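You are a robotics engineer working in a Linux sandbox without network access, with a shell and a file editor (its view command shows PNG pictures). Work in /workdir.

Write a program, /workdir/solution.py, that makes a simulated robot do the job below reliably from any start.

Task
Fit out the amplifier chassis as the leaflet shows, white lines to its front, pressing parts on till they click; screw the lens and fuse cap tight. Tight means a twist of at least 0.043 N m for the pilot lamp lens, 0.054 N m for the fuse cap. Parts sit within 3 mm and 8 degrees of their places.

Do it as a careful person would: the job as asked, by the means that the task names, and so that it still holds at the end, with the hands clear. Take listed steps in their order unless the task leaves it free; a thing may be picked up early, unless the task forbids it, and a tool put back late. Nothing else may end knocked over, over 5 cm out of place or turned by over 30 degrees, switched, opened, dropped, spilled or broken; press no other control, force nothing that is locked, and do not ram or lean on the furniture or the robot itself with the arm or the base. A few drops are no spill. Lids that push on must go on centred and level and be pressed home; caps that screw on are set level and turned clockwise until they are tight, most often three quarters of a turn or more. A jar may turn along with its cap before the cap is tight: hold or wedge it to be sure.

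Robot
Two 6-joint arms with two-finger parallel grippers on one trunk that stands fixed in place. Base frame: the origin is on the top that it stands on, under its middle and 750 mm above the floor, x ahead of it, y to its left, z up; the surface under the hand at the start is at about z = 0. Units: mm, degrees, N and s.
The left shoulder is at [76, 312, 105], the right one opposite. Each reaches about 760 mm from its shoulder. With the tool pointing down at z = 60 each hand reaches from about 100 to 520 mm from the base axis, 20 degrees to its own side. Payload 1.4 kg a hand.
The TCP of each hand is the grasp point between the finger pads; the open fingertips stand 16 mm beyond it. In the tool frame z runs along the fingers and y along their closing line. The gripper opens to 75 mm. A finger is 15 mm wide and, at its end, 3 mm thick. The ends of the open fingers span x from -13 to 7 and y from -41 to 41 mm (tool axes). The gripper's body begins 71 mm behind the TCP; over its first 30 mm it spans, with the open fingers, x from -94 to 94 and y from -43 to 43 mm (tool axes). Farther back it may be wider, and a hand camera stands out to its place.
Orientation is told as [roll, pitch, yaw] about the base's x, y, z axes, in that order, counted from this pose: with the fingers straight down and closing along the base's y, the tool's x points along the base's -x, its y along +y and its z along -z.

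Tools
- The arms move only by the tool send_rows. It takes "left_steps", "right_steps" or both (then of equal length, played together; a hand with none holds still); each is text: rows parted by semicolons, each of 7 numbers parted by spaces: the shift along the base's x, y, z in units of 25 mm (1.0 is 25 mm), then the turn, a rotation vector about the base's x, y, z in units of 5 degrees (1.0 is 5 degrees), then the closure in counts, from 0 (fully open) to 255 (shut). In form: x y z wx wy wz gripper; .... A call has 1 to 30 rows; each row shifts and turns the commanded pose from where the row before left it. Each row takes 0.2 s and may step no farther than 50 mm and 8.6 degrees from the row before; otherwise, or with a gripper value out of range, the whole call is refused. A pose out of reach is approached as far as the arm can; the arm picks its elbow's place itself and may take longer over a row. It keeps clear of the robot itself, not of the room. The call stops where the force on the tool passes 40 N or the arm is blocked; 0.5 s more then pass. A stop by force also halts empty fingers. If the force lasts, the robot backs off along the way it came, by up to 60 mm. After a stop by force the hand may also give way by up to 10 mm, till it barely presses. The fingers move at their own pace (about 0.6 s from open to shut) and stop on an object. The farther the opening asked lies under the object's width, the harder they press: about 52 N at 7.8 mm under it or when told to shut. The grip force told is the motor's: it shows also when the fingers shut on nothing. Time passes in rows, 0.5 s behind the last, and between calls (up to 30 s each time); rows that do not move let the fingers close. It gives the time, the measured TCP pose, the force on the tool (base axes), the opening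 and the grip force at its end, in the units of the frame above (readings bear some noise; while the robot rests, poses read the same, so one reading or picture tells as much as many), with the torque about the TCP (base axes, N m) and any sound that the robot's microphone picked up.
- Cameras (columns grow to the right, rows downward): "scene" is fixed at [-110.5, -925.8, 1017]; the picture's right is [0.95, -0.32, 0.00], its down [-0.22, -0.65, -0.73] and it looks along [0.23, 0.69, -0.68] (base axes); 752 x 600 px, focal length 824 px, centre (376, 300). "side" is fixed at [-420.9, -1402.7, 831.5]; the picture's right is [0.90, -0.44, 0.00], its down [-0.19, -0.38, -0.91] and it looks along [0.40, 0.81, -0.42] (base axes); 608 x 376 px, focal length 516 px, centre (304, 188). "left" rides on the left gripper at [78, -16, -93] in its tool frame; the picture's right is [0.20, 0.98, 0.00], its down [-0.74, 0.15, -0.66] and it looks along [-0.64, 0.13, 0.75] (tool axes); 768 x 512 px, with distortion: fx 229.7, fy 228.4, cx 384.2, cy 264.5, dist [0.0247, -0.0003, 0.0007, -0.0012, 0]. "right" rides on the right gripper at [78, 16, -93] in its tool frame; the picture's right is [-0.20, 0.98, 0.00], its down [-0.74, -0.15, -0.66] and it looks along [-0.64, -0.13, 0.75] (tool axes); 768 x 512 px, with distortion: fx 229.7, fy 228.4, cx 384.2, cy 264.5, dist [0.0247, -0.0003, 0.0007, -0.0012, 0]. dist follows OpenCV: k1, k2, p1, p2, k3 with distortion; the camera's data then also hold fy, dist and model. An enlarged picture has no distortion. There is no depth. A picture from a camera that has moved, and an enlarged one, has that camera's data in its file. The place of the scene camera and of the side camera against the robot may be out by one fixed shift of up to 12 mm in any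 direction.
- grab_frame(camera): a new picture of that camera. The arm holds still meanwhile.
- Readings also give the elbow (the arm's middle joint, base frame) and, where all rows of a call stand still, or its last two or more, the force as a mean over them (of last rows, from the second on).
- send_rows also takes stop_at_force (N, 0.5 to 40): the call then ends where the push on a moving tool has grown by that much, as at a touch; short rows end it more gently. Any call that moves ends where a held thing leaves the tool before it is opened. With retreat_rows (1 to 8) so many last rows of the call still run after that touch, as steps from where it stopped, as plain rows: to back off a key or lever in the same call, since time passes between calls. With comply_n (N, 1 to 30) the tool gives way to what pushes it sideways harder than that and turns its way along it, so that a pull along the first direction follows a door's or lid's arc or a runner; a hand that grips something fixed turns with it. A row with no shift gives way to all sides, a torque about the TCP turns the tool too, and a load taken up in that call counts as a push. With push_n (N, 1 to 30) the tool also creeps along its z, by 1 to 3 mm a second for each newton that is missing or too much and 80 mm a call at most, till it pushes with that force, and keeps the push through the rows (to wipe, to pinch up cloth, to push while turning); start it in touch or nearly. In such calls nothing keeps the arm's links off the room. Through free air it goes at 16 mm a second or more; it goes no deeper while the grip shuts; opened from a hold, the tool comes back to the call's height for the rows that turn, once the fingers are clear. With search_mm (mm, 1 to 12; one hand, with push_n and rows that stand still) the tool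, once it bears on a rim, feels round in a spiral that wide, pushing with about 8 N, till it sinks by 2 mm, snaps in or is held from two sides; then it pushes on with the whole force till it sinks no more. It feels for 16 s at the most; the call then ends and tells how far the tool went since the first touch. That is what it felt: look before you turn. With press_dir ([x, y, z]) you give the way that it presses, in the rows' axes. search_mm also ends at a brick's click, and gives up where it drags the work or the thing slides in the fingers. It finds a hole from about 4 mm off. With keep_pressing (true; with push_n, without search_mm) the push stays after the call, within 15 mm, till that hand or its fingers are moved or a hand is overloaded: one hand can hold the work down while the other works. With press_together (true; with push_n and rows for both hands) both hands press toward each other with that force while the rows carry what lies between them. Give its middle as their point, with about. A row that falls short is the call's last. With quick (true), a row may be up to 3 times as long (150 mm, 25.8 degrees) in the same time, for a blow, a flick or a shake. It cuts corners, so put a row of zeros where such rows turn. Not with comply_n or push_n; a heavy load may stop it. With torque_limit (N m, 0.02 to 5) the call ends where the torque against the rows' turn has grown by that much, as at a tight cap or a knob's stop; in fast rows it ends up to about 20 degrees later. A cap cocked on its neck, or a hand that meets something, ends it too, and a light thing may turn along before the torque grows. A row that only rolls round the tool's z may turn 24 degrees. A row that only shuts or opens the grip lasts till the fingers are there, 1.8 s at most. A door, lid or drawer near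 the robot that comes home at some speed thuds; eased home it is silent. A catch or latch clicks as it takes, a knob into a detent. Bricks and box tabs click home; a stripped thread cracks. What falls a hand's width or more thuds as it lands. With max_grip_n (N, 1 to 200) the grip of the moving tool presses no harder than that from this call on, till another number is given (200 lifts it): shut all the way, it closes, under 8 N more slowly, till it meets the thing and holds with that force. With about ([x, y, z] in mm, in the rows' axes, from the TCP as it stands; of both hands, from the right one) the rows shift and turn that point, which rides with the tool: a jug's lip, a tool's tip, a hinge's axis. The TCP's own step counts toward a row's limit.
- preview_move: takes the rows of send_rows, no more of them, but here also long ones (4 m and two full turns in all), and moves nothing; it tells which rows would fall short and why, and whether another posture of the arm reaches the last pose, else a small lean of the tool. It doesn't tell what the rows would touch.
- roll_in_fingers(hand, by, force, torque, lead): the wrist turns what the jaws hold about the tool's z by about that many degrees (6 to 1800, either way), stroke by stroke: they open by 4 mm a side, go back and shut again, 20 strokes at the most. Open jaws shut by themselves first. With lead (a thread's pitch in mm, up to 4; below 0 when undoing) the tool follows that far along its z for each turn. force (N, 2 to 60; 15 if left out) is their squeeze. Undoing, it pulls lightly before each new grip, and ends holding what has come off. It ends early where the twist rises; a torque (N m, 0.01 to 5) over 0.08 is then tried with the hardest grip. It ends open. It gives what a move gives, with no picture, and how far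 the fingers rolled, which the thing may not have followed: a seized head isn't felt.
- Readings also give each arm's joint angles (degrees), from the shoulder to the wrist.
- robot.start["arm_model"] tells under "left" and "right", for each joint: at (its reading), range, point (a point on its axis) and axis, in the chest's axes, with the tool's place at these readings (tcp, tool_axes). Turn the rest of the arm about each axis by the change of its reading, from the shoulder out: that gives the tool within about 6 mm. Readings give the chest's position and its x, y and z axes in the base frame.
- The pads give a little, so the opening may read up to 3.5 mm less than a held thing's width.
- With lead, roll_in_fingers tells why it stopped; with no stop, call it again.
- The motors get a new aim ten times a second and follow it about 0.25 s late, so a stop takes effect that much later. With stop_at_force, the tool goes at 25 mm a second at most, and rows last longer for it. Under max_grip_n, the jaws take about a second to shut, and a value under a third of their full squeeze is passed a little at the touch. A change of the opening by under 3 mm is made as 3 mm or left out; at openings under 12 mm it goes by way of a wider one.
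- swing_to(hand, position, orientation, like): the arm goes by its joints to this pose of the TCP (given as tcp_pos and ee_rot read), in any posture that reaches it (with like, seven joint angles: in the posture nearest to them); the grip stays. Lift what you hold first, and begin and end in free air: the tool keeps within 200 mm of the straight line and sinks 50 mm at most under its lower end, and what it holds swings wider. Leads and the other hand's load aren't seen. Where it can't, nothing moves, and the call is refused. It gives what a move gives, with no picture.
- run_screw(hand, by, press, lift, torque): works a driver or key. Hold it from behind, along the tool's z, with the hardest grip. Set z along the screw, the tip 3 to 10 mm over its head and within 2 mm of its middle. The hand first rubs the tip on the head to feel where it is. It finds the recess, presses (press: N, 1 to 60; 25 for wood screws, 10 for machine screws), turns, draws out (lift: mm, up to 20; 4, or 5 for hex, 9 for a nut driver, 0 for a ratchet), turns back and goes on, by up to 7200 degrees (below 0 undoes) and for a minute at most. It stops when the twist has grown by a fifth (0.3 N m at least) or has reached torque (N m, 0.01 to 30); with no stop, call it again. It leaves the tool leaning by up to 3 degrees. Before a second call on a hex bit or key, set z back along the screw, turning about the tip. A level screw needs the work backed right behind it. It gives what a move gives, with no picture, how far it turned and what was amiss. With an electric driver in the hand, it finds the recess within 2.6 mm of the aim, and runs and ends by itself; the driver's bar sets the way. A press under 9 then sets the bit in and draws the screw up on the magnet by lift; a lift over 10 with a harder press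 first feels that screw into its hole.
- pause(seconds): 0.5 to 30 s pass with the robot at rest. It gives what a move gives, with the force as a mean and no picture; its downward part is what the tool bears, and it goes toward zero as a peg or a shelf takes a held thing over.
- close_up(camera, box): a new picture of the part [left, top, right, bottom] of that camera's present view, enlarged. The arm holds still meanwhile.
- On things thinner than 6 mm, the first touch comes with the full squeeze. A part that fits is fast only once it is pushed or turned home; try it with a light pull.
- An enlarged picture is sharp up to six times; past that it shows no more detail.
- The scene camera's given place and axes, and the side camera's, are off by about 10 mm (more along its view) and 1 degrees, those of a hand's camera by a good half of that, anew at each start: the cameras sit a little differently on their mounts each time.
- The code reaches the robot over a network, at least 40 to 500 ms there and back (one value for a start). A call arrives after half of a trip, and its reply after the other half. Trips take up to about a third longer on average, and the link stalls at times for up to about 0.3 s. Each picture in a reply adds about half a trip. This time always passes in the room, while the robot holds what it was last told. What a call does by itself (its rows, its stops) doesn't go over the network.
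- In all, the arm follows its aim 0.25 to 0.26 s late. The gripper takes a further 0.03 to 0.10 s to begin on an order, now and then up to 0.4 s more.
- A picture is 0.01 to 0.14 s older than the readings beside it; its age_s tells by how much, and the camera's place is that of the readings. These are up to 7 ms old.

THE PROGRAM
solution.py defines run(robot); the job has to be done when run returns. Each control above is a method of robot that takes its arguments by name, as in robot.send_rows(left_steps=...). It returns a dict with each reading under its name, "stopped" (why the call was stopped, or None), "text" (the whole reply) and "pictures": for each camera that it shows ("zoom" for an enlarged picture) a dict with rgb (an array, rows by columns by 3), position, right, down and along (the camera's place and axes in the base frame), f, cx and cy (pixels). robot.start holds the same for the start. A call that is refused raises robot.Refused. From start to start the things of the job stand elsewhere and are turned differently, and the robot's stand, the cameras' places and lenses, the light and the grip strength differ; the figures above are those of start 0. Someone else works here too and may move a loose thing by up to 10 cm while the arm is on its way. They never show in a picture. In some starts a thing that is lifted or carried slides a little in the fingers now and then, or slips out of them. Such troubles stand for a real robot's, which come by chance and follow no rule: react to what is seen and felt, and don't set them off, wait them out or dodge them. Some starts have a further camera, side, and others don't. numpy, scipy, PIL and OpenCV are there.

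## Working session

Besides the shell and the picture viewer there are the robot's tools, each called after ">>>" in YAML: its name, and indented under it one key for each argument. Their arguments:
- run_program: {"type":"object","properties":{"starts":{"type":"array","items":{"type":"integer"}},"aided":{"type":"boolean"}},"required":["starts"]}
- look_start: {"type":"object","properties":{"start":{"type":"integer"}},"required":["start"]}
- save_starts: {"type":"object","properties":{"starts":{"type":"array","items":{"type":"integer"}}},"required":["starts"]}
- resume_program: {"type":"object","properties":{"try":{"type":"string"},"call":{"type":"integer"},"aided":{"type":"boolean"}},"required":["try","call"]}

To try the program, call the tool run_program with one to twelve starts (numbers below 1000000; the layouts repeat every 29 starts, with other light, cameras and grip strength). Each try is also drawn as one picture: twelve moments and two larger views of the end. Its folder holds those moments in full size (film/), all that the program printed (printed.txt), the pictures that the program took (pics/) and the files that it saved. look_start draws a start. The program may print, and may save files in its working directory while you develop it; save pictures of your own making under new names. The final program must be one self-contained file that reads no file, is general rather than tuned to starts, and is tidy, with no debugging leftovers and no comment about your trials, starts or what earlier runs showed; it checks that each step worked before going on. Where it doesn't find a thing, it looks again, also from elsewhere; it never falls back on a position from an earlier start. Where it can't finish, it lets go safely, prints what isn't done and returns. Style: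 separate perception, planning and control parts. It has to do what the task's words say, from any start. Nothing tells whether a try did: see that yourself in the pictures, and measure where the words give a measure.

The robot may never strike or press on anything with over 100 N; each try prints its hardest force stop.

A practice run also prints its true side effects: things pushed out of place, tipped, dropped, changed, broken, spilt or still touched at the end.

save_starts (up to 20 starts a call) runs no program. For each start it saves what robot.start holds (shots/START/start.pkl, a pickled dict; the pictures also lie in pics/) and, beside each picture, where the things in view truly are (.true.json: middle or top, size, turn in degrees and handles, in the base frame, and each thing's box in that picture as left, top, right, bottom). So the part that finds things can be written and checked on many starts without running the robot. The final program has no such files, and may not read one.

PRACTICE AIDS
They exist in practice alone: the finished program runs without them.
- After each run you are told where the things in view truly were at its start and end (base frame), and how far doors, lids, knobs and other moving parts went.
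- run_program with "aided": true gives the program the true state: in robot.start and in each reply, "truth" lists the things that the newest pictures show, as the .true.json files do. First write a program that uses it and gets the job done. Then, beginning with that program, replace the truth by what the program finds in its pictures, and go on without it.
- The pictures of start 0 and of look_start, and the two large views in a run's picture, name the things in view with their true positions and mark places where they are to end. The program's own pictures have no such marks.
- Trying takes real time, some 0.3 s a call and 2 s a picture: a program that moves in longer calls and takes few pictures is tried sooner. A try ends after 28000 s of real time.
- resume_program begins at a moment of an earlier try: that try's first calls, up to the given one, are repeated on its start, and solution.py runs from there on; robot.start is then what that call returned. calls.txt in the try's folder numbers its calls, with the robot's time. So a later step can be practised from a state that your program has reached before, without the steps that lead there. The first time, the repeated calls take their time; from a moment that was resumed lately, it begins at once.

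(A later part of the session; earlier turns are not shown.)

```bash
cd /workdir; cat src/a1_geometry.py src/a2_bench.py src/a3_parts.py
```

```text
import functools
import math
import re

import cv2
import numpy as np
from scipy import ndimage
from scipy.spatial.transform import Rotation

# ======================================================================================
# Geometry. Lengths are in mm, angles in degrees; a pose is a 4 x 4 matrix.
# ======================================================================================

EX, EY, EZ = np.eye(3)
TOOL_DOWN = np.diag([-1.0, 1.0, -1.0])


def vec(*values):
    return np.array(values, float)


def unit(v):
    v = np.asarray(v, float)
    return v / (np.linalg.norm(v, axis=-1, keepdims=True) + 1e-12)


def norm(v):
    return float(np.linalg.norm(v))


def cross(a, b):
    return vec(a[1] * b[2] - a[2] * b[1], a[2] * b[0] - a[0] * b[2], a[0] * b[1] - a[1] * b[0])


def wrap(angle):
    return (angle + 180.0) % 360.0 - 180.0


def heading(v):
    return math.degrees(math.atan2(v[1], v[0]))


def level(angle):
    """The horizontal unit vector with this heading."""
    return vec(math.cos(math.radians(angle)), math.sin(math.radians(angle)), 0.0)


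def angle_between(a, b):
    return math.degrees(math.acos(np.clip(unit(a) @ unit(b), -1.0, 1.0)))


def rot(rotation_vector):
    return cv2.Rodrigues(np.radians(np.asarray(rotation_vector, float)))[0]


def rotvec(R):
    return Rotation.from_matrix(R[:3, :3]).as_rotvec(degrees=True)


def align(a, b):
    """The smallest rotation that takes direction a to direction b."""
    axis = cross(unit(a), unit(b))
    return rot(unit(axis) * angle_between(a, b))


def pose(R=np.eye(3), p=(0.0, 0.0, 0.0)):
    T = np.eye(4)
    T[:3, :3], T[:3, 3] = R, p
    return T


def inv(T):
    return pose(T[:3, :3].T, -T[:3, :3].T @ T[:3, 3])


def apply(T, points):
    return np.asarray(points, float) @ T[:3, :3].T + T[:3, 3]


def shifted(T, shift):
    return pose(T[:3, :3], T[:3, 3] + shift)


def turned(T, rotation_vector, about):
    R = rot(rotation_vector)
    return pose(R @ T[:3, :3], about + R @ (T[:3, 3] - about))


def blend(A, B, share):
    R = rot(share * rotvec(B[:3, :3] @ A[:3, :3].T)) @ A[:3, :3]
    return pose(R, A[:3, 3] + share * (B[:3, 3] - A[:3, 3]))


def pose_gap(A, B):
    """The distance and the angle between two poses."""
    return norm(A[:3, 3] - B[:3, 3]), norm(rotvec(A[:3, :3] @ B[:3, :3].T))


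def frame_on_axis(axis, front=EX):
    """A rotation whose z is the axis and whose x lies toward front."""
    z = unit(axis)
    if abs(z @ unit(front)) > 0.99:
        front = EY if abs(z[1]) < 0.9 else EZ
    y = unit(cross(z, front))
    return np.column_stack([cross(y, z), y, z])


# ======================================================================================
# Arm kinematics. The joints are swing, shoulder, elbow, wrist pitch, wrist yaw and roll,
# all with the right arm's signs and with the wrist yaw counted from straight.
# ======================================================================================


class Kinematics:
    SHOULDER_OUT = 20.0
    UPPER_ARM = 264.0
    FOREARM = 252.24
    FOREARM_BEND = 13.76
    WRIST = 74.0
    INWARD_SWING = 86.0  # farther in, the forearm meets the mast
    HAND = vec(44.0, 0.0, 166.3)
    HAND_WEIGHT_AT = vec(-35.0, 0.0, -95.0)
    STIFFNESS = vec(80, 80, 80, 10, 10, 10)  # N m a radian

    def __init__(self, model, chest):
        self.sign = model["axis"][0][2]
        self.sign_of_side = 1 if model["point"][0][1] > 0 else -1
        self.base = vec(*model["point"][0][:2], 0.0) + vec(0.0, 0.0, chest[2])
        ends = np.array([self.from_reading([r[k] for r in model["range"]]) for k in (0, 1)])
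        self.low, self.high = ends.min(0), ends.max(0)
        (self.low if self.sign_of_side > 0 else self.high)[0] = -self.sign_of_side * self.INWARD_SWING

    def from_reading(self, a):
        s = self.sign
        return vec(s * a[0], a[1], a[3], a[4], s * (a[5] - 90.0), s * a[6])

    def chain(self, q):
        """The shoulder, elbow, wrist and hand root as points, and the tool's pose."""
        out = level(q[0])
        side = vec(-out[1], out[0], 0.0)

        def way(pitch):
            return out * math.sin(math.radians(pitch)) + EZ * math.cos(math.radians(pitch))

        shoulder = self.base + self.SHOULDER_OUT * out
        elbow = shoulder + self.UPPER_ARM * way(q[1])
        wrist = elbow + self.FOREARM * way(q[1] + q[2] - self.FOREARM_BEND)
        z = way(q[1] + q[2] + q[3])
        root = wrist + self.WRIST * z
        R = np.column_stack([cross(side, z), side, z]) @ rot(EX * q[4]) @ rot(EZ * q[5])
        return np.array([shoulder, elbow, wrist, root]), pose(R, root + R @ self.HAND)

    def forward(self, q):
        return self.chain(q)[1]

    def levers(self, q, point):
        """The lever that an upward force at a point of the tool has about each joint."""
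        (shoulder, elbow, wrist, root), T = self.chain(q)
        side = level(q[0] + 90.0)
        axes = np.array([EZ, side, side, side, cross(side, unit(root - wrist)), T[:3, 2]])
        arms = apply(T, point) - np.array([shoulder, shoulder, elbow, wrist, root, root])
        return arms[:, 1] * axes[:, 0] - arms[:, 0] * axes[:, 1]

    def loads(self, q):
        """How hard the hand's weight turns each joint, as its lever in units of 100 mm."""
        return -self.levers(q, self.HAND_WEIGHT_AT) / 100.0

    def pressing(self, q, point, force):
        """The joints to aim for, so that a point of the tool that is stopped at q presses straight down."""
        return q - np.degrees(force * self.levers(q, point) / 1000.0 / self.STIFFNESS)

    def inverse(self, T):
        """The joints for one tool pose or many, whatever their limits; not a number out of reach."""
        x, y, z = np.moveaxis(T[..., :3, 3] - T[..., :3, :3] @ self.HAND - self.base, -1, 0)
        swing = np.arctan2(y, x)
        cos, sin = np.cos(swing)[..., None], np.sin(swing)[..., None]
        out, side, up = T[..., 0, :3] * cos + T[..., 1, :3] * sin, T[..., 1, :3] * cos - T[..., 0, :3] * sin, T[..., 2, :3]
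        yaw = -np.arcsin(np.clip(side[..., 2], -1, 1))
        pitch = np.arctan2(out[..., 2], up[..., 2]) % (2 * math.pi)
        r = np.hypot(x, y) - self.WRIST * np.sin(pitch) - self.SHOULDER_OUT
        h = z - self.WRIST * np.cos(pitch)
        a, b = self.UPPER_ARM, self.FOREARM
        c = (r * r + h * h - a * a - b * b) / (2 * a * b)
        bend = np.arccos(np.where(np.abs(c) > 0.99, np.nan, c))
        shoulder = np.arctan2(r, h) - np.arctan2(b * np.sin(bend), a + b * c)
        elbow = bend + math.radians(self.FOREARM_BEND)
        across = out * np.cos(pitch)[..., None] - up * np.sin(pitch)[..., None]
        roll = np.arctan2(-across[..., 1], across[..., 0])
        return np.degrees(np.stack([swing, shoulder, elbow, pitch - shoulder - elbow, yaw, roll], -1))

    def folding_margin(self, q):
        """About how much farther the arm can fold before its hand or its camera meets the upper arm."""
        _, _, elbow, pitch, yaw, roll = np.moveaxis(np.radians(q), -1, 0)
        x, y, z = self.HAND + (75, -18 * self.sign_of_side, -118)
        x, y = x * np.cos(roll) - y * np.sin(roll), x * np.sin(roll) + y * np.cos(roll)
        y, z = y * np.cos(yaw) - z * np.sin(yaw), y * np.sin(yaw) + z * np.cos(yaw)
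        camera = self.FOREARM * np.exp(1j * (elbow - math.radians(self.FOREARM_BEND))) + (self.WRIST + z + 1j * x) * np.exp(1j * (elbow + pitch))
        apart = np.sqrt(np.maximum(camera.real, 0) ** 2 + camera.imag ** 2 + y * y)
        return np.minimum(190 - np.degrees(elbow + 0.72 * pitch), (apart - 62) / 3.5)

    def margin(self, q):
        """How far the joints stay from their limits."""
        return np.nan_to_num(np.minimum(np.minimum(q - self.low, self.high - q).min(-1), self.folding_margin(q)), nan=-99.0)


def pose_from_reading(position, roll_pitch_yaw):
    R = Rotation.from_euler("xyz", roll_pitch_yaw, degrees=True).as_matrix()
    return pose(R @ TOOL_DOWN, position)


# ======================================================================================
# The workplace. All places are in the bench frame: its origin is on the table under the
# middle of the chassis, x points to the chassis's back, y to its left and z up. Where the
# bench stands against the robot is found anew at each start.
# ======================================================================================

MAT_TOP, CHASSIS_TOP = 9.0, 59.0
MAT = (-125.0, 92.0, -456.0, 456.0)
CHASSIS = (-85.0, 85.0, -200.0, 200.0)
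STRIP = (-83.4, -37.6, -197.0, 197.0)
BIG_RACK, BIG_RACK_TOP = (52.0, 92.0, 228.0, 449.0), 24.6
SMALL_RACK, SMALL_RACK_TOP = (-4.8, 27.2, 232.0, 372.0), 21.2
BIG_HOLES = [vec(72.1, 251.0 + 58.0 * i, BIG_RACK_TOP) for i in range(4)]
SMALL_HOLES = [vec(11.2, 252.0 + 50.0 * i, SMALL_RACK_TOP) for i in range(3)]
FUSE_STAND = vec(-42.4, 247.4, 21.0)
OCTAL_SOCKETS = [vec(51, 140, 73), vec(51, 78, 73), vec(51, 16, 73), vec(-5, -4, 73)]
NOVAL_SOCKETS = [vec(-3, 165, 67.2), vec(-3, 113, 67.2), vec(-3, 61, 67.2)]
SHAFTS = [vec(-59, 165 - 48 * i, 72) for i in range(5)]
PILOT_STUD = vec(-59, -95, 68)
FUSE_HOLDER = vec(-59, -160, 79)


class Solid:
    """A box or, if round, a cylinder along its z; T is the pose of its middle."""

    def __init__(self, T, half, round=False, material="other"):
        self.T, self.half, self.round, self.material = T, vec(*half), round, material


def block(outline, top, bottom=-50.0, material="other"):
    x0, x1, y0, y1 = outline
    middle = ((x0 + x1) / 2, (y0 + y1) / 2, (top + bottom) / 2)
    return Solid(pose(p=middle), ((x1 - x0) / 2, (y1 - y0) / 2, (top - bottom) / 2), False, material)


def rod(a, b, radius):
    return Solid(pose(frame_on_axis(b - a), (a + b) / 2), (radius, radius, norm(b - a) / 2), True)


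def post(top, radius):
    return rod(top * (1, 1, 0), top, radius)


def floors():
    """The table, and the board with the mat on it."""
    return [block((-900, 900, -1200, 1200), 0.0, material="table"), block(MAT, MAT_TOP, material="mat"),
            block(np.add(MAT, (-3, 3, -3, 3)), MAT_TOP - 1.5, material="wood")]


def fixtures():
    solids = [block(CHASSIS, CHASSIS_TOP, material="steel"), block(STRIP, CHASSIS_TOP + 0.3, material="strip"),
              block(BIG_RACK, BIG_RACK_TOP, material="wood"), block(SMALL_RACK, SMALL_RACK_TOP, material="wood"),
              block(FUSE_STAND[[0, 0, 1, 1]] + (-12, 12, -12, 12), FUSE_STAND[2], material="wood"),
              block((14, 72, -100, -40), 110.0), block((5, 80, -192, -110), 128.0),
              post(PILOT_STUD, 6.0), post(FUSE_HOLDER, 6.7)]
    solids += [post(p, 16.3) for p in OCTAL_SOCKETS] + [post(p, 10.6) for p in NOVAL_SOCKETS]
    return solids + [post(p, 3.2) for p in SHAFTS]


def fixture_balls():
    """Balls (x, y, z, radius) that cover the round fixtures, which could be taken for parts."""
    posts = [solid for solid in fixtures() if solid.round]
    return np.array([(*s.T[:2, 3], z, s.half[0] + 1) for s in posts for z in np.linspace(CHASSIS_TOP + 3, 2 * s.half[2], 3)])


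def furniture():
    leaflet = Solid(pose(rot(EY * 20), (150, 0, 0)) @ pose(p=(30, 0, 150)), (30, 210, 170))
    return [leaflet,
            block((141, 190, 395, 475), 40.0, 33.0), block((186, 330, 374, 491), 90.0),  # label printer, its tray
            block((205, 330, 268, 348), 120.0),  # stapler
            block((56, 122, 527, 720), 28.0), block((118, 330, 527, 720), 52.0),  # scale
            block((-74, 40, 544, 700), 80.0),  # carton
            block((100, 215, -402, -227), 42.0), block((215, 330, -402, -227), 70.0),  # calculator
            block((118, 330, -700, -445), 32.0),  # tray
            block((330, 500, -900, 900), 900.0)]  # wall


class Room:
    """A set of solids that tells distances and lines of sight."""

    def __init__(self, solids):
        self.solids = list(solids)
        self.into = np.array([inv(s.T) for s in self.solids])
        self.R = self.into[:, :3, :3].transpose(2, 1, 0).reshape(3, -1)
        self.p = self.into[:, :3, 3].T
        self.half = np.array([s.half for s in self.solids]).T
        self.round = np.array([s.round for s in self.solids])

    def _local(self, points):
        return (points @ self.R).reshape(len(points), 3, -1) + self.p

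    @staticmethod
    def _distance(local, half, round):
        """Signed distances of points, given in their solids' own axes along the second dimension."""
        c = np.abs(local)
        x = np.where(round, np.hypot(c[:, 0], c[:, 1]), c[:, 0]) - half[0]
        y = np.where(round, x, c[:, 1] - half[1])
        z = c[:, 2] - half[2]
        outside = np.maximum(x, 0) ** 2 + np.maximum(y, 0) ** 2 * ~round + np.maximum(z, 0) ** 2
        return np.sqrt(outside) + np.minimum(np.maximum(np.maximum(x, y), z), 0)

    def distances(self, points):
        """The signed distance of each point (rows) from each solid (columns)."""
        return self._distance(self._local(points), self.half, self.round)

    def least_distance(self, poses, groups, enough):
        """For each pose of a body made of groups of balls, its distance from the room, if less than enough."""
        middles = groups[..., :3].mean(1)
        sizes = (np.linalg.norm(groups[..., :3] - middles[:, None], axis=-1) + groups[..., 3]).max(1)
        least = np.full(len(poses), float(enough))
        for first in range(0, len(poses), 200):
            T = poses[first:first + 200]
            rough = self.distances((middles @ T[:, :3, :3].transpose(0, 2, 1) + T[:, None, :3, 3]).reshape(-1, 3))
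            n, group, solid = np.nonzero(rough.reshape(len(T), len(groups), -1) < sizes[:, None] + enough)
            into = self.into[solid] @ T[n]
            local = into[:, :3, :3] @ groups[group, :, :3].transpose(0, 2, 1) + into[:, :3, 3:]
            fine = self._distance(local, self.half[:, solid, None], self.round[solid, None]) - groups[group, :, 3]
            np.minimum.at(least, first + n, fine.min(1))
        return least

    def _entries(self, starts, ways, shrink):
        """Where along each way (rows) it enters each solid (columns), taken as a box; infinite if it does not."""
        a = self._local(starts).astype(np.float32)
        d = (ways @ self.R).reshape(len(ways), 3, -1).astype(np.float32) + 1e-9
        half = np.maximum(self.half - shrink, 0.1).astype(np.float32)
        half[:2] *= np.where(self.round, 0.9, 1.0)
        t0, t1 = (-half - a) / d, (half - a) / d
        enter, leave = np.minimum(t0, t1).max(1), np.maximum(t0, t1).min(1)
        return np.where((enter < leave) & (leave > 0), enter, np.inf)

    def hides(self, eye, points):
        """Whether a solid stands between the eye and each point."""
        return self._entries(points, eye - points, 1.0).min(1) < 1

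    def cast(self, start, ways):
        """Which solid each ray from a point meets first, and how far along its way."""
        entries = np.concatenate([self._entries(start[None], ways[i:i + 2000], 0.0) for i in range(0, len(ways), 2000)])
        return entries.argmin(1), entries.min(1)


# ======================================================================================
# The parts. Each is round about its own z, which starts at its foot; its x points to its
# white line, if it has one.
# ======================================================================================


class Kind:
    """outline: (height, radius, material) corners from the middle of the foot round to the middle of the top.

    glass: the clear bulb's ends and radius.
    line: the white line's stretches, each with two ends as (height, radius), a width and a contrast."""

    def __init__(self, name, count, outline, glass=None, line=()):
        self.name, self.count, self.outline, self.glass, self.line = name, count, outline, glass, line
        self.length = outline[-1][0]
        self.radius = max([r for _, r, _ in outline] + [glass[2] if glass else 0.0])
        self.droop = (self.radius - glass[2]) / (glass[1] - glass[0]) if glass else 0.0  # the slope of its axis as it lies
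        self.pins = max([(0.0, 0.0)] + [(h, r) for h, r, material in outline if material == "pins"])

    def girth(self, heights):
        """The radius that fingers would meet at these heights."""
        steps = [h + 1e-3 * i for i, (h, _, _) in enumerate(self.outline)]
        radii = np.interp(heights, steps, [r for _, r, _ in self.outline], 0, 0)
        if self.glass:
            radii = np.where((heights > self.glass[0]) & (heights < self.glass[1]), self.glass[2], radii)
        return radii


def octal_tube(name, count, base, top):
    outline = [(0, 9.5, "pins"), (12, 9.5, "pins"), (12, 16, base), (32.5, 16, base), (32.5, 8.5, base),
               (36, 8.5, "anode"), (36, 13.1, "mica"), (37, 13.1, "mica"), (37, 8.5, "mica"), (top - 13.4, 8.5, "anode"),
               (top - 8, 8.5, "mica"), (top - 8, 14.2, "mirror"), (top - 4, 12, "mirror"), (top, 0, "mirror")]
    return Kind(name, count, outline, (32.5, top - 8, 14.2), [((15, 16.2), (28, 16.2), 2.6, 1.0)])


def knob(name, count, colour):
    outline = [(0, 3.3, "hole"), (0, 11.7, colour), (2.5, 11.7, colour), (2.5, 9.4, colour), (16.6, 9.4, colour),
               (18.6, 8.5, colour), (18.6, 0, colour)]
    return Kind(name, count, outline, line=[((18.8, 3), (18.8, 8.5), 2.0, 1.0), ((6, 9.6), (16, 9.6), 2.0, 1.0)])


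POWER = octal_tube("power tube", 2, "black", 77)
RECTIFIER = octal_tube("rectifier", 1, "red", 87)
CAPACITOR = Kind("capacitor", 1, [(0, 9.5, "pins"), (12, 9.5, "pins"), (12, 16.2, "black"), (66, 16.2, "blue"),
                                  (66, 14.6, "blue"), (68, 14.6, "metal"), (68, 0, "metal")],
                 line=[((18, 16.3), (61, 16.3), 2.6, 1.3), ((68.2, 6), (68.2, 12), 2.6, 0.15)])
PREAMP = Kind("preamp tube", 3, [(0, 6, "pins"), (7.5, 6, "pins"), (11.5, 6.2, "anode"), (11.5, 9.4, "mica"),
                                 (12.5, 9.4, "mica"), (12.5, 6.2, "mica"), (43, 6.2, "anode"), (48.5, 6.2, "mica"),
                                 (48.5, 10.2, "mirror"), (53, 8.7, "mirror"), (56, 0, "mirror")], (7.5, 48.5, 10.2))
SHIELD = Kind("shield", 3, [(0, 13.1, "black"), (61.5, 13.1, "steel"), (63, 12.9, "metal"),
                            (63, 4.5, "metal"), (63, 0, "hole")])
FUSE = Kind("fuse", 1, [(0, 3.1, "metal"), (7, 3.1, "steel"), (25, 3, "mica"), (32, 3.1, "steel"), (32, 0, "metal")])
LENS = Kind("pilot lamp lens", 1, [(0, 9.6, "mirror"), (8, 9.6, "mirror"), (8, 7.6, "metal"), (12.2, 6.4, "amber"),
                                   (15, 4, "amber"), (15, 0, "amber")])
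CAP = Kind("fuse cap", 1, [(0, 10.4, "black"), (25, 10.4, "black"), (25, 0, "black")])
BLACK_KNOB = knob("black knob", 3, "black")
RED_KNOB = knob("red knob", 2, "red")
KINDS = [POWER, RECTIFIER, CAPACITOR, PREAMP, SHIELD, FUSE, LENS, CAP, BLACK_KNOB, RED_KNOB]


class Part:
    """A part at a pose. line_seen: its x truly points to its white line, rather than to where that is likely."""

    def __init__(self, kind, T, score=0.0):
        self.kind, self.T, self.score = kind, T, score
        self.line_seen, self.line_hidden, self.fitted = False, False, False

    @property
    def axis(self):
        return self.T[:3, 2]

    @property
    def tilt(self):
        return angle_between(self.axis, EZ)

    def at(self, height):
        return self.T[:3, 3] + height * self.axis

    @property
    def middle(self):
        return self.at(self.kind.length / 2)

    def bands(self):
        pins, radius = self.kind.pins
        return [(0.0, pins, radius)] * (pins > 0) + [(pins, self.kind.length, self.kind.radius)]

    def solids(self):
        return [rod(self.at(low), self.at(high), radius) for low, high, radius in self.bands()]

    def balls(self):
        """Balls (x, y, z, radius) that roughly fill the part."""
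        balls = []
        for low, high, radius in self.bands():
            r = min(radius, (high - low) / 2)
            rim = [(radius - r) * self.T[:3, :3] @ level(a) for a in range(0, 360, 60 if r < radius else 360)]
            for z in np.linspace(low + 0.7 * r, high - 0.7 * r, math.ceil((high - low) / (1.2 * r))):
                balls += [(*(self.at(z) + out), r) for out in rim]
        return np.array(balls)


def placed(kind, middle, axis, front=EX, score=0.0):
    return Part(kind, pose(frame_on_axis(axis, front), middle - unit(axis) * kind.length / 2), score)


# ======================================================================================
# The job, in the leaflet's order
# ======================================================================================


class Seat:
    """Where a part goes. The heights are those of the part's foot: clear of everything, on each rim
    that it has to slip past, and home. It is then pressed, screwed (by this lead a turn) or just left."""

    def __init__(self, name, kind, place, clear, rims, home, pressed=False, lead=0.0):
        self.name, self.kind, self.place = name, kind, place * (1, 1, 0)
        self.clear, self.rims, self.home, self.pressed, self.lead = clear, rims, home, pressed, lead

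    def pose(self, height):
        """The part's pose at a height, with its white line to the front."""
        return pose(rot(180 * EZ), self.place + height * EZ)


def leaflet():
    octal = zip(("first power socket", "second power socket", "rectifier socket", "capacitor socket"),
                (POWER, POWER, RECTIFIER, CAPACITOR), OCTAL_SOCKETS)
    knobs = (RED_KNOB, BLACK_KNOB, BLACK_KNOB, BLACK_KNOB, RED_KNOB)
    return ([Seat(name, kind, place, 73, [73], 61, pressed=True) for name, kind, place in octal]
            + [Seat(f"preamp socket {i + 1}", PREAMP, p, 67.2, [67.2], 60, pressed=True) for i, p in enumerate(NOVAL_SOCKETS)]
            + [Seat(f"preamp tube {i + 1}", SHIELD, p, 116, [112, 67.2], 59.5, pressed=True) for i, p in enumerate(NOVAL_SOCKETS)]
            + [Seat("fuse holder", FUSE, FUSE_HOLDER, 79, [79], 61),
               Seat("pilot lamp", LENS, PILOT_STUD, 68, [68], 59.5, lead=1.0),
               Seat("fuse holder", CAP, FUSE_HOLDER, 91, [79], 70.5, lead=1.5)]
            + [Seat(f"shaft {i + 1}", kind, p, 72, [72], 61, pressed=True) for i, (kind, p) in enumerate(zip(knobs, SHAFTS))])
```

```bash
cd /workdir; cat src/b_view.py src/d_scan.py; 
```

```text
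# ======================================================================================
# Perception: pictures
# ======================================================================================


class View:
    """A picture with its lens and the pose T of its camera."""

    def __init__(self, picture, T=None):
        self.rgb = np.ascontiguousarray(picture["rgb"], np.uint8)
        self.past_fingers = EZ
        self.height, self.width = self.rgb.shape[:2]
        self.f = vec(picture["f"], picture.get("fy", picture["f"]))
        self.centre = vec(picture["cx"], picture["cy"])
        self.dist = np.asarray(picture.get("dist", np.zeros(5)), float)
        axes = np.column_stack([picture["right"], picture["down"], picture["along"]])
        self.T = pose(Rotation.from_matrix(axes).as_matrix(), picture["position"]) if T is None else T

    @property
    def eye(self):
        return self.T[:3, 3]

    def blurred(self, sigma=0.7):
        return cv2.GaussianBlur(self.rgb.astype(np.float32), (0, 0), sigma)

    def _distort(self, n):
        if not self.dist.any():
            return n
        k1, k2, p1, p2 = self.dist[:4]
        x, y = n[..., 0], n[..., 1]
        r2 = np.minimum(x * x + y * y, 9.0)
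        radial = 1 + k1 * r2 + k2 * r2 * r2
        return np.stack([x * radial + 2 * p1 * x * y + p2 * (r2 + 2 * x * x),
                         y * radial + 2 * p2 * x * y + p1 * (r2 + 2 * y * y)], -1)

    def project(self, points, T=None):
        T = self.T if T is None else T
        return self.pixels_of((np.asarray(points, float) - T[:3, 3]) @ T[:3, :3])

    def pixels_of(self, c):
        """The pixels of points given in the camera's own axes."""
        return self._distort(c[..., :2] / np.maximum(c[..., 2:], 1e-3)) * self.f + self.centre

    def shows(self, points, border=2):
        """Whether the points lie in the picture, and clear of the hand's own fingers."""
        c = (np.asarray(points, float) - self.eye) @ self.T[:3, :3]
        return self.inside(self.pixels_of(c), border) & (c[..., 2] > 20) & (c @ self.past_fingers > 0)

    def rays(self, pixels):
        wanted = (np.asarray(pixels, float) - self.centre) / self.f
        n = wanted.copy()
        for _ in range(6):
            n += wanted - self._distort(n)
        return unit(np.concatenate([n, np.ones_like(n[..., :1])], -1)) @ self.T[:3, :3].T

    def on_plane(self, pixels, z):
        d = self.rays(pixels)
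        return self.eye + d * ((z - self.eye[2]) / np.minimum(d[..., 2:], -1e-3))

    def inside(self, pixels, border=2):
        x, y = pixels[..., 0], pixels[..., 1]
        return (x > border) & (y > border) & (x < self.width - 1 - border) & (y < self.height - 1 - border)

    @staticmethod
    def sample(pixels, image):
        flat = np.clip(np.asarray(pixels).reshape(-1, 2), -9999, 9999).astype(np.float32) - 0.5
        rows = -(-len(flat) // 4096)
        grid = np.resize(flat, (rows, 4096, 2)) if rows > 1 else flat[None]
        got = cv2.remap(image, grid, None, cv2.INTER_LINEAR, borderMode=cv2.BORDER_REPLICATE)
        return got.reshape((-1,) + image.shape[2:])[:len(flat)].reshape(pixels.shape[:-1] + image.shape[2:])


# ======================================================================================
# Perception: how well a part in a given pose explains a picture
# ======================================================================================

# Mean and spread of warmth (log red/blue), greenness and log brightness; then the share of
# places where what lies behind or round it shows instead.
COLOURS = {
    "mat": ((-0.33, 0.04, 4.3), (0.09, 0.04, 0.7), 0), "table": ((0.16, 0.03, 4.8), (0.11, 0.04, 0.65), 0),
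    "wood": ((0.62, 0.08, 4.4), (0.2, 0.05, 0.7), 0), "strip": ((0.9, -0.4, 3.8), (0.3, 0.15, 0.6), 0),
    "steel": ((0.05, 0.02, 4.6), (0.13, 0.04, 0.65), 0.3), "metal": ((0.1, 0.02, 4.9), (0.12, 0.04, 0.5), 0.1),
    "black": ((0.12, 0.02, 3.4), (0.11, 0.05, 0.4), 0.03), "hole": ((0.0, 0.02, 3.1), (0.2, 0.05, 0.5), 0.2),
    "anode": ((0.06, 0.02, 4.3), (0.11, 0.04, 0.4), 0.05), "mica": ((0.12, 0.02, 4.8), (0.13, 0.04, 0.45), 0.2),
    "mirror": ((0.1, 0.02, 4.3), (0.25, 0.05, 0.7), 0.4), "pins": ((0.1, 0.02, 4.2), (0.15, 0.05, 0.6), 0.4),
    "red": ((1.25, -0.55, 3.9), (0.3, 0.16, 0.5), 0.02), "blue": ((-1.05, -0.2, 4.1), (0.3, 0.1, 0.55), 0.02),
    "amber": ((1.35, 0.08, 4.3), (0.35, 0.12, 0.5), 0.02)}
MATERIALS = list(COLOURS)


class Probes:
    """Points on a kind of part, in axes that turn with the viewer: x toward it, z along the part.

    Patches tell the colour that is to be expected, edges a line along their tangent. Their weights,
    area and length as seen, are tabled by the angle between the part's axis and the viewer."""

    STEP = 5.0

    def __init__(self, kind):
        self.heights = np.array([0.0] + [h + 1e-3 * i for i, (h, _, _) in enumerate(kind.outline)])
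        self.radii = np.array([0.0] + [r for _, r, _ in kind.outline])
        angles = np.radians(np.arange(0, 181, self.STEP))
        self.ways = np.column_stack([np.sin(angles), 0 * angles, np.cos(angles)])
        patches, edges = [], []
        corners = [(0.0, 0.0, None)] + kind.outline
        for (h0, r0, _), (h1, r1, material) in zip(corners[:-1], corners[1:]):
            length = math.hypot(h1 - h0, r1 - r0)
            count = math.ceil(length / 7)
            for t in (np.arange(count) + 0.5) / count:
                h, r = h0 + t * (h1 - h0), r0 + t * (r1 - r0)
                for u in map(level, range(18, 360, 36)):
                    normal = (u * (h1 - h0) - EZ * (r1 - r0)) / length
                    patches.append((r * u + h * EZ, normal, 0.63 * r * length / count, MATERIALS.index(material)))
            edges += self._sides(h0, r0, h1, r1, 1.0, (1, 0.5, 0) if material == "pins" else (1,))
            if r1 > 0 and (material != "pins") and length > 1.5:
                edges += self._rim(h1, r1, 1.0)
        if kind.glass:
            low, high, r = kind.glass
            edges += self._sides(low, r, high, r, 0.6, (1,)) + self._rim(low, r, 0.4)
        points, normals, areas, materials = map(np.array, zip(*patches))
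        weights = np.maximum(self.ways @ normals.T, 0) * areas * self._visible(points)
        used = weights.max(0) > 1
        self.patches, self.patch_weights, self.materials = self._padded(points[used]), weights[:, used].astype(np.float32), materials[used]
        points, tangents, lengths = map(np.array, zip(*edges))
        weights = np.sqrt(1.0001 - (self.ways @ tangents.T) ** 2) * lengths * self._visible(points)
        self.edges, self.edge_weights, self.tangents = self._padded(points), weights.astype(np.float32), tangents.astype(np.float32)

    @staticmethod
    def _padded(points):
        return np.column_stack([points, np.ones(len(points))]).astype(np.float32)

    @staticmethod
    def _rim(h, r, strength):
        count = 8 if r < 7 else 14
        return [(r * u + h * EZ, cross(EZ, u), strength * 2 * math.pi * r / count) for u in map(level, np.arange(count) * 360 / count)]

    @staticmethod
    def _sides(h0, r0, h1, r1, strength, shares):
        if h1 - h0 < 2 or r0 - r1 > h1 - h0:
            return []
        count = math.ceil((h1 - h0) / 6)
        outs = {(math.sqrt(1 - s * s), sign * s, 0) for s in shares for sign in (1, -1)}
        return [((r0 + t * (r1 - r0)) * vec(*u) + (h0 + t * (h1 - h0)) * EZ, unit((r1 - r0) * vec(*u) + (h1 - h0) * EZ), strength * (h1 - h0) / count)
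                for t in (np.arange(count) + 0.5) / count for u in sorted(outs)]

    def _visible(self, points):
        steps = np.geomspace(0.6, 90, 50)[:, None, None]
        seen = []
        for way in self.ways:
            p = points + steps * way
            seen.append(np.all(np.hypot(p[..., 0], p[..., 1]) > np.interp(p[..., 2], self.heights, self.radii, -1, -1) - 0.3, 0))
        return np.array(seen)


probes_of = functools.lru_cache(maxsize=None)(Probes)


def thin_edges(view):
    """One pixel wide edges, as the cosine and sine of twice their direction, fading where they are weak."""
    smooth = np.log(view.blurred(1.1) + 14.0)
    gx, gy = (cv2.Sobel(smooth, -1, dx, 1 - dx, scale=0.125) for dx in (1, 0))
    mean = np.full((1, 3), 1 / 3, np.float32)
    a, b = cv2.transform(gy * gy - gx * gx, mean), cv2.transform(-2 * gx * gy, mean)
    power = np.hypot(a, b) + 1e-9
    nx, ny = cv2.polarToCart(None, cv2.phase(-a, -b) / 2)
    x, y = np.meshgrid(np.arange(view.width, dtype=np.float32), np.arange(view.height, dtype=np.float32))
    beside = np.maximum(*[cv2.remap(power, x + s * nx, y + s * ny, cv2.INTER_LINEAR) for s in (1, -1)])
    strength = (power > beside) * np.clip(np.log(power / 0.012 ** 2) / 3.2, 0, 1) / power
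    return a * strength, b * strength


class Scan:
    """A picture made ready for finding parts at about a distance, against the room that is known."""

    CELL = 4
    BLURS = (2.4, 1.0, 0.4)

    def __init__(self, view, room, distance):
        self.view, self.scale = view, view.f[0] / distance
        self.size = (view.width // self.CELL, view.height // self.CELL)
        grid = (np.stack(np.meshgrid(*map(np.arange, self.size)), -1).reshape(-1, 2) + 0.5) * self.CELL
        solid, depth = (a.reshape(self.size[::-1]) for a in room.cast(view.eye, view.rays(grid)))
        self.behind = np.array([MATERIALS.index(s.material) if s.material in COLOURS else -1 for s in room.solids])[solid]
        self.depth = depth.astype(np.float32)
        self.free = np.pad(np.ones(np.subtract(self.size[::-1], 2), np.float32), 1)
        self.cover(view.hand, 0.8)
        self.colour_maps = self._colour_maps()
        self.edge_maps = self._edge_maps()

    def cover(self, balls, spare=0.0):
        """Leaves out what these balls (x, y, z, radius) hide."""
        view = self.view
        c = apply(inv(view.T), balls[:, :3])
        for centre, ahead, radius in zip(view.pixels_of(c), c, balls[:, 3]):
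            if ahead[2] > 0.5 * norm(ahead) > radius:
                size = (radius + spare) * view.f[0] * norm(ahead) / ahead[2] ** 2
                cv2.circle(self.free, tuple(int(v) for v in centre / self.CELL), round(size / self.CELL), 0, -1)

    def _colour_maps(self):
        """For each material, how much better it explains each place than the room behind does."""
        r, g, b = np.log(cv2.resize(self.view.rgb, self.size, interpolation=cv2.INTER_AREA).astype(np.float32) + 8).transpose(2, 0, 1)
        colour = np.stack([r - b, g - (r + b) / 2, (r + g + b) / 3], -1)
        mat = (self.behind == 0) & (self.free > 0) & (colour[..., 0] < -0.12)
        if mat.sum() > 500:
            colour[..., :2] -= np.clip(np.median(colour[mat], 0) - COLOURS["mat"][0], -0.12, 0.12)[:2]
        odds = np.array([(1 + np.sum(((colour - np.float32(mean)) / np.float32(spread)) ** 2, -1) / 5) ** -4 / np.prod(spread)
                         for mean, spread, _ in COLOURS.values()])
        room = np.take_along_axis(odds, np.maximum(self.behind, 0)[None], 0)[0]
        room = np.where(self.behind < 0, 0.5 * odds[MATERIALS.index("table")] + 0.3 * odds[MATERIALS.index("black")] + 6, room) + 0.5
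        shares = np.float32([share for _, _, share in COLOURS.values()])[:, None, None]
        return (np.clip(np.log((1 - shares) * (odds + 0.5) / room + shares), -2.5, 2.5) * self.free).astype(np.float32).reshape(-1, self.size[0])

    def _edge_maps(self):
        free = cv2.resize(self.free, (self.view.width, self.view.height))
        a, b = thin_edges(self.view)
        thin, maps = cv2.merge([a * free, b * free]), []
        for blur in self.BLURS:
            sigma = max(0.9, blur * self.scale)
            shrink = 2 ** int(min(2, math.log2(max(1, sigma / 1.2))))
            small = cv2.resize(thin, None, fx=1 / shrink, fy=1 / shrink, interpolation=cv2.INTER_AREA)
            field = cv2.GaussianBlur(small, (0, 0), sigma / shrink) * (2.5 * sigma)
            field /= np.maximum(1, np.hypot(field[..., :1], field[..., 1:]) ** 0.7)
            maps.append((shrink, field))
        return maps

    def _look(self, points, frames):
        """The pixels of probes, their own directions, and whether nothing known hides them."""
        c = points @ frames
        n = c[..., :2] / np.maximum(c[..., 2:], 5)
        pixels = n * np.float32(self.view.f) + np.float32(self.view.centre)
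        cells = np.clip(pixels / self.CELL - 0.5, 0, np.float32(self.size) - 1)
        reach = c[..., 2] * np.sqrt(1 + n[..., 0] ** 2 + n[..., 1] ** 2)
        seen = cv2.remap(self.free, cells, None, cv2.INTER_NEAREST) * (cv2.remap(self.depth, cells, None, cv2.INTER_NEAREST) > reach - 6)
        return pixels, cells, n, seen

    def worth(self, spots):
        """How well the picture shows what is round each spot; zero if it does not."""
        seen = self.whiteness(spots[:, None] + 25 * np.array([EX, -EX, EY, -EY, 0 * EX]))[1]
        return seen[:, 4] * seen.mean(1) ** 3 * unit(self.view.eye - spots)[:, 2] / np.linalg.norm(self.view.eye - spots, axis=1)

    def evidence(self, kind, middles, axes, sharpness):
        """For many poses of a part: how much the picture speaks for each, and the share of its surface
        and the length of its edges that are in sight."""
        probes, view = probes_of(kind), self.view
        toward = unit(view.eye - middles)
        row = np.rint(np.degrees(np.arccos(np.clip(np.sum(axes * toward, 1), -1, 1))) / probes.STEP).astype(int)
        side = unit(np.cross(axes, toward + 1e-6 * EX))
        frames = np.float32(np.stack([np.cross(side, axes), side, axes, middles - axes * kind.length / 2 - view.eye], 1) @ view.T[:3, :3])
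        _, cells, _, seen = self._look(probes.patches, frames)
        cells[..., 1] += probes.materials * self.size[1]
        weights = probes.patch_weights[row]
        colours = np.sum(cv2.remap(self.colour_maps, cells, None, cv2.INTER_LINEAR) * seen * weights, 1)
        shown = np.sum(seen * weights, 1) / weights.sum(1)
        pixels, _, n, seen = self._look(probes.edges, frames)
        t = probes.tangents @ frames[:, :3]
        dx, dy = t[..., 0] - n[..., 0] * t[..., 2], t[..., 1] - n[..., 1] * t[..., 2]
        shrink, field = self.edge_maps[sharpness]
        found = cv2.remap(field, pixels / shrink - 0.5, None, cv2.INTER_LINEAR)
        along = (found[..., 0] * (dx * dx - dy * dy) + found[..., 1] * 2 * dx * dy) / (dx * dx + dy * dy + 1e-6)
        lengths = seen * probes.edge_weights[row]
        lines = np.sum((along - (0.3, 0.22, 0.15)[sharpness]) * lengths, 1)
        return lines + (0.08, 0.06, 0.03)[sharpness] * colours, shown, lengths.sum(1)

    def whiteness(self, points):
        """The logarithm of the weakest colour at points, and whether they are in sight."""
        local = np.float32(apply(inv(self.view.T), points.reshape(len(points), -1, 3)))
        pixels, _, _, seen = self._look(local, np.eye(3, dtype=np.float32))
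        white = np.log(self.view.sample(pixels, self.view.rgb).min(-1) + 10.0)
        return white.reshape(points.shape[:-1]), seen.reshape(points.shape[:-1])
```

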